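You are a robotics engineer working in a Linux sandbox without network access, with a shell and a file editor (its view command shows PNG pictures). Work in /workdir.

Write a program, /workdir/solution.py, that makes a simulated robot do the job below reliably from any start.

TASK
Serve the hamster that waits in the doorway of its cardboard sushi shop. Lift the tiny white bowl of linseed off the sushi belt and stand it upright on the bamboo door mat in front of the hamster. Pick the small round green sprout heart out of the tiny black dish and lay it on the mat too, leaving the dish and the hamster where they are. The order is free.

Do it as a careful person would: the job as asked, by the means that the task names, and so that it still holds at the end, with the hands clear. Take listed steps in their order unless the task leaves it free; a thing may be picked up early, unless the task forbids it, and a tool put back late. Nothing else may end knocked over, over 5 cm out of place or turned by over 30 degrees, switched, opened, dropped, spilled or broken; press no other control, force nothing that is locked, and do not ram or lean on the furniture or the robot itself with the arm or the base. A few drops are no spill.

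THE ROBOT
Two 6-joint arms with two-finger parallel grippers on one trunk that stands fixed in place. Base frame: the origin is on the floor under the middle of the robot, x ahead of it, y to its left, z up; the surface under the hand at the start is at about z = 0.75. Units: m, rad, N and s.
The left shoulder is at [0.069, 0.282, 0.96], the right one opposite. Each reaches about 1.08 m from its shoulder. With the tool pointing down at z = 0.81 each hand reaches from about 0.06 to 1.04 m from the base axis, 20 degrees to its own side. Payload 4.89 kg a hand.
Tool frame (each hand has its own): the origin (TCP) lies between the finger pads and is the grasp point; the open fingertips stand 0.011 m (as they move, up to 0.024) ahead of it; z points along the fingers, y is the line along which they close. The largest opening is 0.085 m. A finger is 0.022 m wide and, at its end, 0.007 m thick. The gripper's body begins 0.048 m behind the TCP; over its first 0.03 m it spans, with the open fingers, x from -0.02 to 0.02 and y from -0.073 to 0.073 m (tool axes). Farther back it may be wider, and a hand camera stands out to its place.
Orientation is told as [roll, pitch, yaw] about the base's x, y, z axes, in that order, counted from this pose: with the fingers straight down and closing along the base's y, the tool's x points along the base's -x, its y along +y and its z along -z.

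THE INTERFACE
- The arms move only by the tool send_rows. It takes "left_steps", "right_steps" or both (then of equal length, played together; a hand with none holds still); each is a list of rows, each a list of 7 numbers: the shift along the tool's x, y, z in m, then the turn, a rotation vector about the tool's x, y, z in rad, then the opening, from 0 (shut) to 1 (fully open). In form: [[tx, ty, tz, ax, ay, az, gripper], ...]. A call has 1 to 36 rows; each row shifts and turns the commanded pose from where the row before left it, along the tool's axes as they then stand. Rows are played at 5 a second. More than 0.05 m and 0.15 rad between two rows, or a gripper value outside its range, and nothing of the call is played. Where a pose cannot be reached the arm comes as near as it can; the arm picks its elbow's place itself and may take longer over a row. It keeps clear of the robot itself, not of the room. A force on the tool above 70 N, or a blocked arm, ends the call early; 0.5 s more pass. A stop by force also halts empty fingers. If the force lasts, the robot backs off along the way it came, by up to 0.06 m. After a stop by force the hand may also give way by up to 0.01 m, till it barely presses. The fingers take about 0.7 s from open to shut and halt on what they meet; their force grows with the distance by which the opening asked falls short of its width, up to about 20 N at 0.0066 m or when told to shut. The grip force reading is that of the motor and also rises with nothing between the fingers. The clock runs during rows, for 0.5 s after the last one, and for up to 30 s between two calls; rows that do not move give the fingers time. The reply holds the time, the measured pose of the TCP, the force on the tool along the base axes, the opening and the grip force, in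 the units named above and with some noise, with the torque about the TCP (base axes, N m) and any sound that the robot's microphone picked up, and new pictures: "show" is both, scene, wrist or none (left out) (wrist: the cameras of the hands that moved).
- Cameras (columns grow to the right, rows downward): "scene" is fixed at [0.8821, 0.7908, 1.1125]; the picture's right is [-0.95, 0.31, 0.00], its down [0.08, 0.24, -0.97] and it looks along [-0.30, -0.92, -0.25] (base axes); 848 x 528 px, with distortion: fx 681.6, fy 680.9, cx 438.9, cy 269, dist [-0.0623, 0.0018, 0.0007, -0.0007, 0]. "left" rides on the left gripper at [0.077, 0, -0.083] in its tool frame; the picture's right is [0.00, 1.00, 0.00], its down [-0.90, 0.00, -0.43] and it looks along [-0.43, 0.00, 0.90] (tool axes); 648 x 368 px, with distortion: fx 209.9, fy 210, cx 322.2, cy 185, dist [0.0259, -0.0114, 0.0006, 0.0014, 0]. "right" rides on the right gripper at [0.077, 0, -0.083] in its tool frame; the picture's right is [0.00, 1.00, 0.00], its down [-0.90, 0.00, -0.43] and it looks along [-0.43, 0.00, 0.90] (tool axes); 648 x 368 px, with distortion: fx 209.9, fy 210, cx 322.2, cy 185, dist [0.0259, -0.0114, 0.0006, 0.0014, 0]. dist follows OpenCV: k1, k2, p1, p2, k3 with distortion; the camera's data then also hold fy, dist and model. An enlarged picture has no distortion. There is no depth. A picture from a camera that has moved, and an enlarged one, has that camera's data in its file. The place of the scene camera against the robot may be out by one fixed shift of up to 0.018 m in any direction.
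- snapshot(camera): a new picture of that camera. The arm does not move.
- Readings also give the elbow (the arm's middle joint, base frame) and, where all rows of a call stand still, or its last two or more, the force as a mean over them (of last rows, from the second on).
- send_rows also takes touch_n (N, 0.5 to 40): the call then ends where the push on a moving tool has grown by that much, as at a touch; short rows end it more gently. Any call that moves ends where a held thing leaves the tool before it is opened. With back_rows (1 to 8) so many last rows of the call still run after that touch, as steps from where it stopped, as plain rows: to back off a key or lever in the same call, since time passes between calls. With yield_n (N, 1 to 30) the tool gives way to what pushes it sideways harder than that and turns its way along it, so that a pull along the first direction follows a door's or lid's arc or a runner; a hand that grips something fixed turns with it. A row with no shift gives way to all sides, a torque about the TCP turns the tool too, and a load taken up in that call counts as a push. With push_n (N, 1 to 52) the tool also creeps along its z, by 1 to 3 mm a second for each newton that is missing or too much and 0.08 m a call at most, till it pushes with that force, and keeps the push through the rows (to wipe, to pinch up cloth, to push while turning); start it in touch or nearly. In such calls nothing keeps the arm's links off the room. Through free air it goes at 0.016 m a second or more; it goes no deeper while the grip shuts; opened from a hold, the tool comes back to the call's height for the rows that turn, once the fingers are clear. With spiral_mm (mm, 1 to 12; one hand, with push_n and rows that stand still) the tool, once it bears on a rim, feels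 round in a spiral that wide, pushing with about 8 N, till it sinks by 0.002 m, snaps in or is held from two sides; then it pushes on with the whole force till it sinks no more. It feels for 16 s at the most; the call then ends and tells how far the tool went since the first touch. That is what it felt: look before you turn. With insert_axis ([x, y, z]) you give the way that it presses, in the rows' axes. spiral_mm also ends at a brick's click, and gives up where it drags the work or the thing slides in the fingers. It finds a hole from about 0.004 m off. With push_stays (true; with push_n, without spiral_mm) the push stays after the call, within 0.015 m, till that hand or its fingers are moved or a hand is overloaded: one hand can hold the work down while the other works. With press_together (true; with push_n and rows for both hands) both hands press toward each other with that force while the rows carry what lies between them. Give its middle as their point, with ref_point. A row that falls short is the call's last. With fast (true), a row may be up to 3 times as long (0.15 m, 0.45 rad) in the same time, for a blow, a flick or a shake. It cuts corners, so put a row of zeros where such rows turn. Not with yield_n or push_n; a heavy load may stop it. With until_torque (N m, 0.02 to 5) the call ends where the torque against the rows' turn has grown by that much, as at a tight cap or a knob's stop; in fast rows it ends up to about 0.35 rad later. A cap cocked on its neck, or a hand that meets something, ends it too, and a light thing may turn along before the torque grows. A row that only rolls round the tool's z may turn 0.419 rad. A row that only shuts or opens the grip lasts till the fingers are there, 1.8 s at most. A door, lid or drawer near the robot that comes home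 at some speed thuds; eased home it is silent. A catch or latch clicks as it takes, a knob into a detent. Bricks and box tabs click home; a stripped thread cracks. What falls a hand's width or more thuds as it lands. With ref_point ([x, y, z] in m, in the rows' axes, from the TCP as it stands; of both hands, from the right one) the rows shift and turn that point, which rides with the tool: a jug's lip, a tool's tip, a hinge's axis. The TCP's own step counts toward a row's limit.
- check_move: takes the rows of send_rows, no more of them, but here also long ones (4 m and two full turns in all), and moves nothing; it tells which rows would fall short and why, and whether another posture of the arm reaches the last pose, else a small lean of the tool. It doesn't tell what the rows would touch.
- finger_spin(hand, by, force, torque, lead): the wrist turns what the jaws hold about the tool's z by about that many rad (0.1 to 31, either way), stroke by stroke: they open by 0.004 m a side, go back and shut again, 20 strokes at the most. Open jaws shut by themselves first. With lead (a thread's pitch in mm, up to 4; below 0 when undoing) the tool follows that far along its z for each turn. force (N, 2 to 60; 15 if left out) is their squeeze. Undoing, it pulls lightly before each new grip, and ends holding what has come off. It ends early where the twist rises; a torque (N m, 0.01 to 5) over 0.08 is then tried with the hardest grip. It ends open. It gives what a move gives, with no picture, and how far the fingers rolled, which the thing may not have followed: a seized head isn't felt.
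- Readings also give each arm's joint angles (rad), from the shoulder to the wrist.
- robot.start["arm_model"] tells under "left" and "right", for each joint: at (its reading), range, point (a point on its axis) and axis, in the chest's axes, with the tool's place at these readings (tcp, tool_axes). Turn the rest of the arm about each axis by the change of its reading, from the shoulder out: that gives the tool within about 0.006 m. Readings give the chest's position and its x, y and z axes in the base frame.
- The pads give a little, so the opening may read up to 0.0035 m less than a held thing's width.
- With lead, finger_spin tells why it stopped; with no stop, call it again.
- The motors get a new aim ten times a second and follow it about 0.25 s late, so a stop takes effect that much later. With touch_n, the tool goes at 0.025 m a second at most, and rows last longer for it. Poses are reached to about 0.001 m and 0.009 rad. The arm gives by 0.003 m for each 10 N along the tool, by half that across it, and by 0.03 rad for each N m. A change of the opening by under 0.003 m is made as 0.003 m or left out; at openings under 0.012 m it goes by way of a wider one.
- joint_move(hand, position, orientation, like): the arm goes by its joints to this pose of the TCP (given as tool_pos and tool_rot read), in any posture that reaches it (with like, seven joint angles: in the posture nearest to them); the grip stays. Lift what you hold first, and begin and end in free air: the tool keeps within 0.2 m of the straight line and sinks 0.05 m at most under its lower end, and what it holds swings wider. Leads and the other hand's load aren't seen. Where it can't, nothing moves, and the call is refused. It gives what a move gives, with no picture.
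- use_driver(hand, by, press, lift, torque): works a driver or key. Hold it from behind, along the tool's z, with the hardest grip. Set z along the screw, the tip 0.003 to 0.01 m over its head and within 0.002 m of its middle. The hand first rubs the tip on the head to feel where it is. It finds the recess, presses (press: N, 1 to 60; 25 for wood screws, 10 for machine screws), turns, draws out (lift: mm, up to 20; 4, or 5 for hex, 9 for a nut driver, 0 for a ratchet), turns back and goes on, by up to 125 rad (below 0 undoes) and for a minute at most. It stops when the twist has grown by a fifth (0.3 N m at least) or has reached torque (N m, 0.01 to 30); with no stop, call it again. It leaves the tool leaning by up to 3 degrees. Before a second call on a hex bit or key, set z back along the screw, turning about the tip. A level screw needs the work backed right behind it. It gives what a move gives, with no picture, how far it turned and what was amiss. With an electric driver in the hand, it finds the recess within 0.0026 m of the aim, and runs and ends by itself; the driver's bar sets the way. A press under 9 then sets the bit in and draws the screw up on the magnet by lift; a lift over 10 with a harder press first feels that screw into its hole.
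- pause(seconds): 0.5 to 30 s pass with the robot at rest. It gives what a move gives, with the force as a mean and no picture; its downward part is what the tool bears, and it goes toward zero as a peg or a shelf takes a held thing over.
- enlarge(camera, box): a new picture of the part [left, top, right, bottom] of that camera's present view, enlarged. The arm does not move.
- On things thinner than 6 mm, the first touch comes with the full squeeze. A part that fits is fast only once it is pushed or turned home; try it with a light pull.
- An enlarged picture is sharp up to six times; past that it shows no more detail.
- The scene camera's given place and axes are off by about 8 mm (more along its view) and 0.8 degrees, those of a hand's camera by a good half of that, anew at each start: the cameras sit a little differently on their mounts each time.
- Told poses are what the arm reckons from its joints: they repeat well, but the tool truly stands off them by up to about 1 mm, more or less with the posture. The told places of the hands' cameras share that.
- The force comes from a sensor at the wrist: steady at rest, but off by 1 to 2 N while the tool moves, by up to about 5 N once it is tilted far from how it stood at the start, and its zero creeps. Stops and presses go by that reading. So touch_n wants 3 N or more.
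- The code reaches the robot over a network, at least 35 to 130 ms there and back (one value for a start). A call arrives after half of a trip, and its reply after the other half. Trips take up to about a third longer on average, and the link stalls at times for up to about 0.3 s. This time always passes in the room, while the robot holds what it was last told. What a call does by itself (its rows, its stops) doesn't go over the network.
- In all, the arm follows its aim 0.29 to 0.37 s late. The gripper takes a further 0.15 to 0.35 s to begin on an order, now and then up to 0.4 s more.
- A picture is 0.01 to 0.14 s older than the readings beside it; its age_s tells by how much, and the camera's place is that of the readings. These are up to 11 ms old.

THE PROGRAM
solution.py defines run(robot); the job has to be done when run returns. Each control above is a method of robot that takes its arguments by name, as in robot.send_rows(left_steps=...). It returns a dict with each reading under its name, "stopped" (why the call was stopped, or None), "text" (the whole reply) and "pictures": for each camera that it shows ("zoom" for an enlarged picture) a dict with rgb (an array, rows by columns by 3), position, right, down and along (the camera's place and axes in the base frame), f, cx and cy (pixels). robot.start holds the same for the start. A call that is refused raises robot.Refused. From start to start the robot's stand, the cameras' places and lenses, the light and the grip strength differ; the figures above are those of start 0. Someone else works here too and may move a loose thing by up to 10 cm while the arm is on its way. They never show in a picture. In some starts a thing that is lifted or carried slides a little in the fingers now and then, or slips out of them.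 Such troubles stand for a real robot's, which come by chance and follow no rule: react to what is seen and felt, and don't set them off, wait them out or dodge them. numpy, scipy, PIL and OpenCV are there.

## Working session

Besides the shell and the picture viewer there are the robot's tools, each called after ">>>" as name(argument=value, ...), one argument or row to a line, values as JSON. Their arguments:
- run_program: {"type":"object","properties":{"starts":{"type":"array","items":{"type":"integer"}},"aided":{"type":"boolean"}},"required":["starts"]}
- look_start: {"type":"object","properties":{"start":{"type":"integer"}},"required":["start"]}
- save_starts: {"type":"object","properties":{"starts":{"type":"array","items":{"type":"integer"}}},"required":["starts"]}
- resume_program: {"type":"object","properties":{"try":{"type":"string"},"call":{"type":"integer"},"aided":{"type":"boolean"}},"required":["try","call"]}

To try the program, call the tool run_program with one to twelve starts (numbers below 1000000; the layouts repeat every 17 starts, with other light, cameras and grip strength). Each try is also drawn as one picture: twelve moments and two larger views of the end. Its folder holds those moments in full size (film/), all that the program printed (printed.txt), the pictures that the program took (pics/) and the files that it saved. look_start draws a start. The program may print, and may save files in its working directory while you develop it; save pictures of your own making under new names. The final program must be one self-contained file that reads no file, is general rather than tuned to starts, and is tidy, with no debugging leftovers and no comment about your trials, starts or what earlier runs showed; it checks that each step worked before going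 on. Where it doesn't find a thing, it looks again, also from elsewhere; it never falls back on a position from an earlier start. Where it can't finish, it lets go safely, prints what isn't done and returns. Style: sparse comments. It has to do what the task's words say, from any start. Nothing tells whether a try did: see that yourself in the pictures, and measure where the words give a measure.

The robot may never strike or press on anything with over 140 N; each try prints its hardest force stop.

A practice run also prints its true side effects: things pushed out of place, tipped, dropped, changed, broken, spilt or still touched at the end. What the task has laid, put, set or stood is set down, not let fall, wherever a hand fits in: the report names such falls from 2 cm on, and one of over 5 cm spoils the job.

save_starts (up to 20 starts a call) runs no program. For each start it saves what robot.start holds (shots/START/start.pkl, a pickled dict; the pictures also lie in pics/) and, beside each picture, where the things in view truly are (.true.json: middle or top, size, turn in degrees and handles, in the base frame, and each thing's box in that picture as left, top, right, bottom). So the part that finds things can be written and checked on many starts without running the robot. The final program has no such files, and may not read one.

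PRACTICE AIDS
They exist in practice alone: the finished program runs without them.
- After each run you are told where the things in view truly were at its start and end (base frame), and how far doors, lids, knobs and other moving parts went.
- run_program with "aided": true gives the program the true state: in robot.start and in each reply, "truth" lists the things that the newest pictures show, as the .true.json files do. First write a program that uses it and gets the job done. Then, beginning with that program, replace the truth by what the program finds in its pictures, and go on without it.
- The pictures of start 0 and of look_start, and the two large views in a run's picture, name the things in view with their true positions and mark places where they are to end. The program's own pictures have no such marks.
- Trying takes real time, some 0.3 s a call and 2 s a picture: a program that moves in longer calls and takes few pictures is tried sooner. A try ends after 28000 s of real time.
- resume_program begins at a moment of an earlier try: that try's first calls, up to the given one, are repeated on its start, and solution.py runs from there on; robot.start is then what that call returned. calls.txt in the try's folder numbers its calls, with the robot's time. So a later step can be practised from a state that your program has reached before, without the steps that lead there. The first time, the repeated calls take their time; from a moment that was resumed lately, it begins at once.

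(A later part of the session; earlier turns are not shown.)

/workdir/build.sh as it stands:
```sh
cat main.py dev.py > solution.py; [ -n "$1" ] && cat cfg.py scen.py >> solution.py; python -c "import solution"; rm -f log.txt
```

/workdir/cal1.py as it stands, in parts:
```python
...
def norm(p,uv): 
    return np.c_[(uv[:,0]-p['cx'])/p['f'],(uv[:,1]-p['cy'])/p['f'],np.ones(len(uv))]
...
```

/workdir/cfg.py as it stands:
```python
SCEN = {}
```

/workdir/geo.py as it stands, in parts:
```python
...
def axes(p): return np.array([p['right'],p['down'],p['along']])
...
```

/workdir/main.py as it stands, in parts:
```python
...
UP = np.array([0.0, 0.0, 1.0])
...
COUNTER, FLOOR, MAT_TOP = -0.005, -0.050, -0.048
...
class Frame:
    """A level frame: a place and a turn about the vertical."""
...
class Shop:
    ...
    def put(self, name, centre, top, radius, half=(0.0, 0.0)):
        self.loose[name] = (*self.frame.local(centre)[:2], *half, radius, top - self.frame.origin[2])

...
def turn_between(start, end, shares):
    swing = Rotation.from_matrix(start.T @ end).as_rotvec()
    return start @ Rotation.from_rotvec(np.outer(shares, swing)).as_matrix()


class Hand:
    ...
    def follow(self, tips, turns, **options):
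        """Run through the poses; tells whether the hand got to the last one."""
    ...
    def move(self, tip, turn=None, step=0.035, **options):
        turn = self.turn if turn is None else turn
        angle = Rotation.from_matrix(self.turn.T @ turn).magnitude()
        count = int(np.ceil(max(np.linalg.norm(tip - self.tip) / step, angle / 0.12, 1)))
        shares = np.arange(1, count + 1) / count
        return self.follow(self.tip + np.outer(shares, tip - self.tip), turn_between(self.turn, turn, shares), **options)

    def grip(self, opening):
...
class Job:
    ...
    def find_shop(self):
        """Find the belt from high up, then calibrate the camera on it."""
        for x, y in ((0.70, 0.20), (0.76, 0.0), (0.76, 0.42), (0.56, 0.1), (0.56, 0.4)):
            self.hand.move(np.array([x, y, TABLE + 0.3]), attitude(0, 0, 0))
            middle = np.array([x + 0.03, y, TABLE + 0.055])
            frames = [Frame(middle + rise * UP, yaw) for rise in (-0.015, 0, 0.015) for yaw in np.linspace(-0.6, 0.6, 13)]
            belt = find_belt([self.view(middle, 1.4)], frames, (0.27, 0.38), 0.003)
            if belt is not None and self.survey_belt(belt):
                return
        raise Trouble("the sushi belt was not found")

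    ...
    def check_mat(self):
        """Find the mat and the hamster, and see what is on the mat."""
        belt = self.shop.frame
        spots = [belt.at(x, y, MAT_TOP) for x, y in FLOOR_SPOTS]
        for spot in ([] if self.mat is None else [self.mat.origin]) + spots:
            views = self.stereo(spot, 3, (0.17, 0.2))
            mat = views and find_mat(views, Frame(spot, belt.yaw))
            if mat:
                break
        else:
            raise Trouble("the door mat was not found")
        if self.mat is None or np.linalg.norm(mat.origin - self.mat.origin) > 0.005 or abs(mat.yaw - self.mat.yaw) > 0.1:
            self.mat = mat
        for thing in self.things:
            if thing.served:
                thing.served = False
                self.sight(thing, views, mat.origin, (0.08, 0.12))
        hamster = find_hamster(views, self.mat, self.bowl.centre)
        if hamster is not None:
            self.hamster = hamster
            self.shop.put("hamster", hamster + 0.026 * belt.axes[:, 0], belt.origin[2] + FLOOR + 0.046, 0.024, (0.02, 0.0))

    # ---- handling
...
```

```bash
cd /workdir; cat scen.py; sh build.sh; awk 'length>120{print FILENAME": "FNR": "length}' main.py
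```

```text
# ---------------------------------------------------------------- dev scenarios (staged by the robot itself)
_POSES = [[0.5026, 0.3155], [0.5264, 0.3964], [0.3533, 0.6661], [0.6994, 0.3198], [0.5908, 0.4488], [0.4888, 0.3422], [0.591, 0.3701], [0.5897, 0.4512], [0.3572, 0.6659], [0.5106, 0.3258], [0.6054, 0.4682], [0.5546, 0.4027], [0.6492, 0.4401], [0.5658, 0.3594], [0.5402, 0.3487], [0.6083, 0.4516], [0.5144, 0.3243]]
_S = {}
_serve = Job.serve
def _sv(j):
    k = int(np.argmin(np.linalg.norm(np.array(_POSES) - j.robot.start['left_tool_pos'][:2], axis=1)))
    _S.update(SCEN.get(k, {})); _log('SCEN', k, _S); _serve(j)
Job.serve = _sv
_follow = Hand.follow
def _fl(h, tips, turns, **o):
    j = _J[0]; th = j.holding
    if th is not None and _S.get('slip', (0,))[0] == type(th).__name__ and not o and len(tips) > 6:
        n = max(1, int(len(tips) * _S.pop('slip')[1]))
        _follow(h, tips[:n], turns[:n]); w = h.opening
        _log('STAGED SLIP at', h.tip * 1e3); h.opening = h.width + 0.004; _follow(h, [h.tip], [h.turn]); h.opening = w; _follow(h, [h.tip], [h.turn]); h.settle(); h.stopped = True
        return False
    return _follow(h, tips, turns, **o)
Hand.follow = _fl
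_place = Job.place
def _pl(j, th):
    if _S.get('put', (0,))[0] == type(th).__name__:
        _, x, y = _S.pop('put'); c = j.shop.frame.at(x, y); c[2] = j.ground(c) + th.rest
        pit = [np.arcsin(j.hand.turn[2, 0])] if th.upright else (-0.05, -0.33, -0.42, -0.5, -0.58)
        poses = []
        for p in pit:
            for yaw in np.linspace(-1.75, 1.75, 29):
                R = attitude(0, p, yaw); tip = c - R @ th.offset; tip[2] = max(tip[2], c[2] - th.rest + PAD * abs(R[2, 0]))
                poses.append((abs(p) + .2 * abs(yaw), tip, R))
        pose = next(j.fitting(poses, th), None); _log('STAGED PUT', _pose(pose))
        if pose and travel(j.shop, j.hand, pose[0] + 0.022 * UP, pose[1], carrying=True):
            old = th.centre; j.lower(pose[0]); th.centre = c; j.release(th)
            if x > .13: th.centre, th.served = j.mat.at(*th.seat, th.rest), True
            else: th.centre = old
            return True
    return _place(j, th)
Job.place = _pl
main.py: 479: 121
main.py: 598: 122
main.py: 716: 121
main.py: 725: 123
```

View /workdir/start0/pics/000_scene.png

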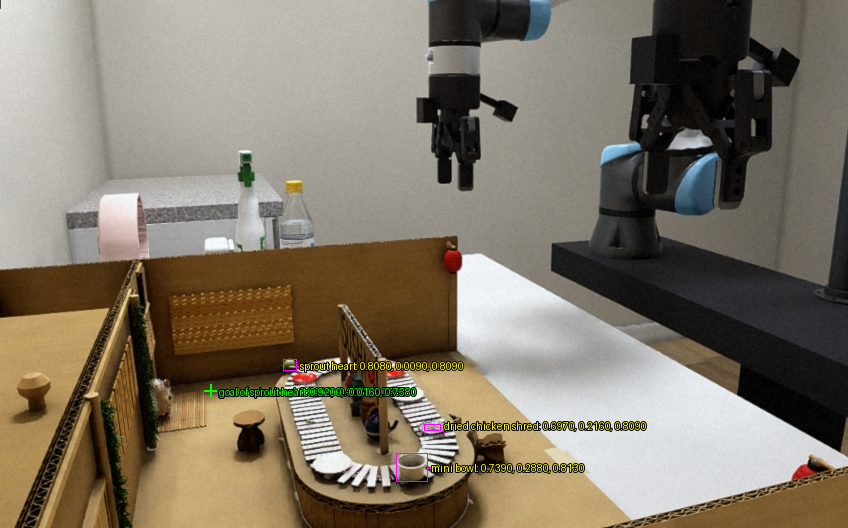

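```bash
cd /workdir && cp main.py main_v3.py && python - <<'E'
s=open('main.py').read()
def rep(a,b):
    global s
    assert s.count(a)==1,a
    s=s.replace(a,b)
rep("""        return self.follow(self.tip + np.outer(shares, tip - self.tip), turn_between(self.turn, turn, shares), **options)
""","""        tips = self.tip + np.outer(shares, tip - self.tip)
        return self.follow(tips, turn_between(self.turn, turn, shares), **options)
""")
rep("""            frames = [Frame(middle + rise * UP, yaw) for rise in (-0.015, 0, 0.015) for yaw in np.linspace(-0.6, 0.6, 13)]
""","""            frames = [Frame(middle + rise * UP, yaw)
                      for rise in (-0.015, 0, 0.015) for yaw in np.linspace(-0.6, 0.6, 13)]
""")
rep("""        if self.mat is None or np.linalg.norm(mat.origin - self.mat.origin) > 0.005 or abs(mat.yaw - self.mat.yaw) > 0.1:
            self.mat = mat
""","""        known = self.mat
        if known is None or np.linalg.norm(mat.origin - known.origin) > 0.005 or abs(mat.yaw - known.yaw) > 0.1:
            self.mat = mat
""")
rep("""            self.shop.put("hamster", hamster + 0.026 * belt.axes[:, 0], belt.origin[2] + FLOOR + 0.046, 0.024, (0.02, 0.0))
""","""            body = hamster + 0.026 * belt.axes[:, 0]
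            self.shop.put("hamster", body, belt.origin[2] + FLOOR + 0.046, 0.024, (0.02, 0.0))
""")
open('main.py','w').write(s)
E
awk 'length>120{print FILENAME": "FNR": "length}' main.py; sh build.sh
```

```text
(no output)
```

>>> run_program(
  starts=[36],
  aided=true,
)

```text
start 36: the program ran to its end; ended at 140 s after 194 calls; force stops 0; side effects: none; picture: runs/019_start36/film.png
truly, at the start (base frame, m): mini bowl middle [0.789, 0.338, 0.813], turned -90.0 degrees; bamboo door mat top [0.97, 0.034, 0.758], turned -90.0 degrees; sprout heart middle [0.858, 0.059, 0.809], turned -90.0 degrees; direction lever middle [0.654, -0.19, 0.814], turned to -24.0 degrees (shut -24.0, open 24.0); lap reset button middle [0.714, -0.216, 0.814], slid to -0.0 (shut 0.0, open 0.002); lantern switch middle [0.662, -0.23, 0.798], turned to -11.0 degrees (shut -11.0, open 11.0); speed dial middle [0.662, -0.137, 0.802], turned to 0.0 degrees (shut -120.0, open 120.0); dried chicken shred middle [0.747, 0.266, 0.809], turned -42.0 degrees; chequered mini plate middle [0.747, 0.266, 0.808], turned -70.0 degrees; belt switch middle [0.662, -0.082, 0.798], turned to -11.0 degrees (shut -11.0, open 11.0); mini teapot ornament middle [0.794, 0.256, 0.818], turned -112.0 degrees; cardboard mini stool middle [0.686, 0.254, 0.77], turned -88.0 degrees; mini cask ornament middle [0.795, 0.226, 0.815], turned -102.0 degrees; white mini plate middle [0.748, 0.185, 0.808], turned -90.0 degrees; carrot cube middle [0.662, 0.44, 0.765], turned -109.0 degrees; water dish middle [0.65, -0.32, 0.765], turned -90.0 degrees
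truly, at the end (base frame, m): mini bowl middle [0.971, 0.059, 0.765], turned -95.0 degrees; bamboo door mat top [0.97, 0.034, 0.758], turned -90.0 degrees; sprout heart middle [0.971, 0.012, 0.764], turned -129.0 degrees; red mini plate middle [0.846, 0.105, 0.808], turned -84.0 degrees; black mini dish middle [0.858, 0.06, 0.804], turned -90.0 degrees; mini gourd ornament middle [0.795, 0.14, 0.819], turned -90.0 degrees; mini pagoda ornament middle [0.794, 0.169, 0.82], turned -95.0 degrees; cress sprig middle [0.856, 0.213, 0.807], turned -25.0 degrees; cardboard mini stool middle [0.912, 0.148, 0.773], turned -65.0 degrees; mini bonsai ornament middle [0.798, 0.197, 0.818], turned -96.0 degrees; bamboo blind middle [1.012, 0.039, 0.845], turned to -0.0 degrees (shut 0.0, open 185.0); mini cask ornament middle [0.795, 0.226, 0.815], turned -102.0 degrees; red mini plate middle [0.747, 0.121, 0.808], turned -82.0 degrees; white mini plate middle [0.748, 0.185, 0.808], turned -90.0 degrees; mini teapot ornament middle [0.794, 0.256, 0.818], turned -112.0 degrees; bamboo door mat middle [0.986, 0.034, 0.757], turned -90.0 degrees
truly, parts that move: direction lever turns from -24 (shut) to 24 (open) degrees: -24 at the start, -24 to -24 on the way, -24 at the end; lap reset button slides from 0 (shut) to 2 (open) mm: -0 at the start, -0 to -0 on the way, -0 at the end; lantern switch turns from -11 (shut) to 11 (open) degrees: -11 at the start, -11 to -11 on the way, -11 at the end; speed dial turns from -120 (shut) to 120 (open) degrees: 0 at the start, 0 to 0 on the way, 0 at the end; belt switch turns from -11 (shut) to 11 (open) degrees: -11 at the start, -11 to -11 on the way, -11 at the end; bamboo blind turns from 0 (shut) to 185 (open) degrees: -0 at the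 start, -0 to -0 on the way, -0 at the end
Done: the bowl of linseed is on the mat.
Done: the sprout heart is on the mat.
```

View /workdir/runs/019_start36/film.png

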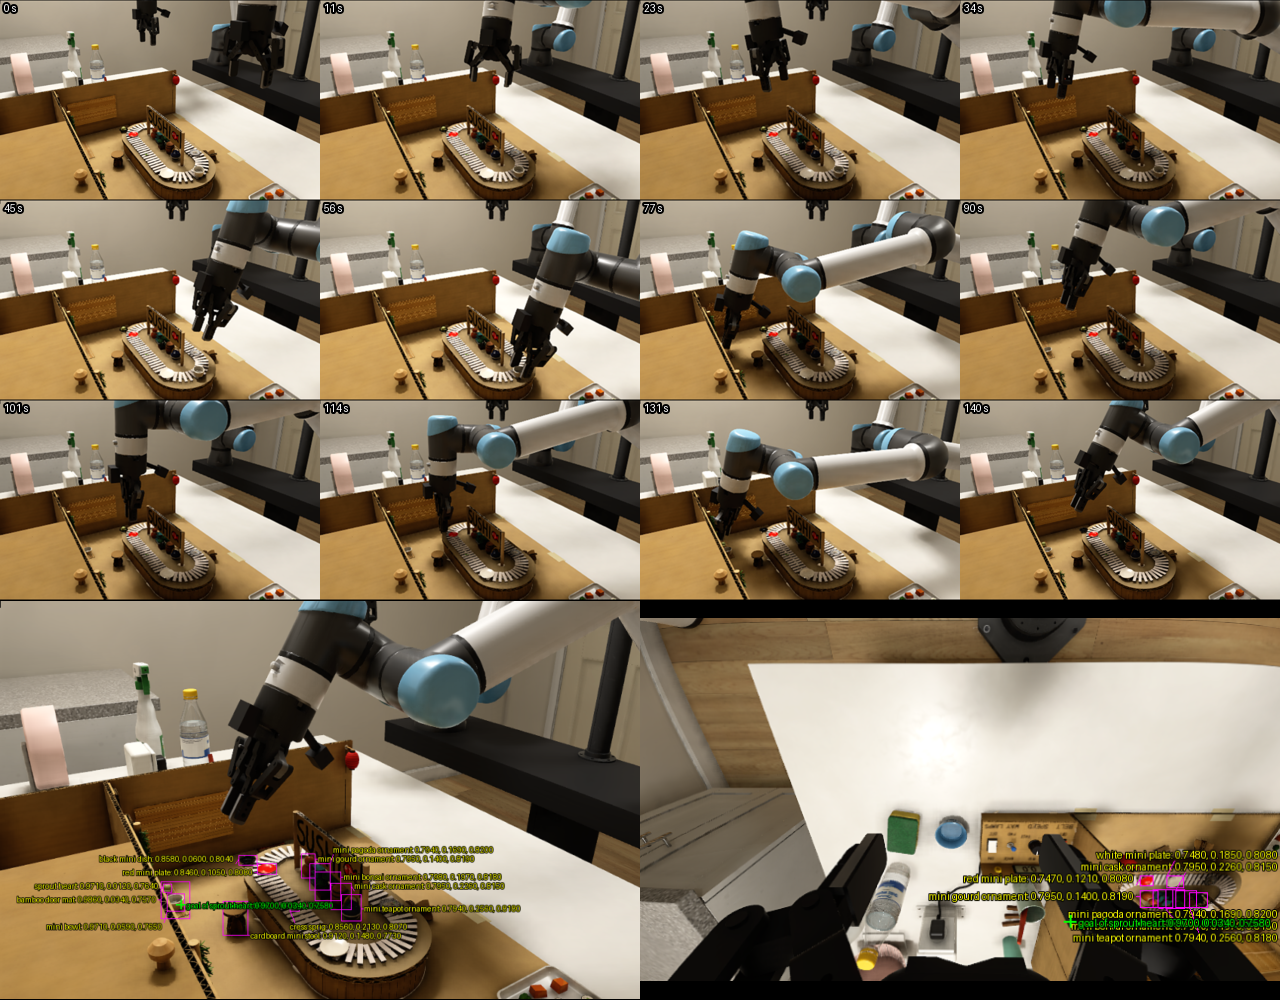

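```bash
cd /workdir && cat lg.sh; sh lg.sh 019_start36 170
```

```text
grep -v "short\|best_match\|hamster \[\| rows .* touch.* w [0-9.]* [0-9.]*  $\|calibrate\| fit \|travel True\|rows [0-9]*  .* [0-9.]*  $" runs/$1/log.txt | sed 's/ cpu.*//; s/array//g; s/the bowl of linseed/B/; s/the sprout heart/S/; s/ dish [TF].*//; s/, .bamboo door.*//; s/  */ /g' | cut -c1-${2:-150}
 41.0 sight B True [789.8 338.8 813.1] err [0.8 0.8 0.1] served False
 41.0 seat_pose (([972.4, 58.2, 765.1]), [-0.0, -0.33, -0.24])
 41.0 grasp_turn (([790.1, 338.7, 812.2]), [0.0, -0.33, -0.11])
 48.0 sight B True [790.2 338.8 813.1] err [1.2 0.8 0.1] served False
 48.0 seat_pose (([972.4, 58.2, 765.1]), [-0.0, -0.33, -0.24])
 48.0 grasp_turn (([790.5, 338.8, 812.2]), [0.0, -0.33, -0.11])
 61.0 pick B True offset [ 0.3 -0. -0.9]
 61.0 seat_pose (([972.9, 58.1, 764.4]), [-0.0, -0.33, -0.24])
 83.5 place B True [972. 58.2 764.9] err [ 1. -0.8 -0.1]
 91.0 sight B True [971.6 59.6 765.1] err [0.6 0.6 0.1] served True
 97.1 sight S True [859. 60.1 809.1] err [1. 1.1 0.1] served False
 97.1 grasp_turn (([859.1, 60.1, 807.9]), [-0.0, -0.05, -0.12])
 103.9 sight S True [858.9 60.2 809.1] err [0.9 1.2 0.1] served False
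 103.9 grasp_turn (([859. , 60.2, 807.9]), [-0.0, -0.05, -0.12])
 116.9 pick S True offset [ 0.1 -0.1 -1. ]
 116.9 seat_pose (([969.2, 12.9, 763.2]), [0.0, -0.33, -0.79])
 127.8 rows 7 touch [964.2 18.9 787.6] F [0.1, -0.3, 0.7] w 0.0109 20.7 stopped in row 7 (left hand): the force on the tool changed by as much as was asked; the commanded
 129.1 TRUTH sprout heart [971. 12. 764.] moved [ 2. -2. -1.] tilt 0
 130.8 place S True [969.4 13.5 765.3] err [-1.6 1.5 1.3]
 130.8 travel False (([943.6, 33.9, 922.9]), [0.0, -0.25, 0.01])
 130.8 travel False (([919.8, -6.3, 914.7]), [0.0, -0.4, 0.01])
 130.8 travel False (([919.4, 33.7, 914.7]), [0.0, -0.4, 0.01])
 130.8 travel False (([908.2, -6.4, 942.4]), [0.0, -0.4, 0.01])
 130.8 travel False (([907.8, 33.5, 942.4]), [0.0, -0.4, 0.01])
 139.9 sight B True [972.1 59.6 765.1] err [1.1 0.6 0.1] served True
 139.9 sight S True [973.3 12.8 764.1] err [2.3 0.8 0.1] served True
 139.9 END [(True, 1), (True, 1)] {'mini bowl': (([971., 59., 765.]), 0), 'sprout heart': (([971., 12., 764.]), 0), 'black mini dish': (([858., 60., 804.]), 0)
```

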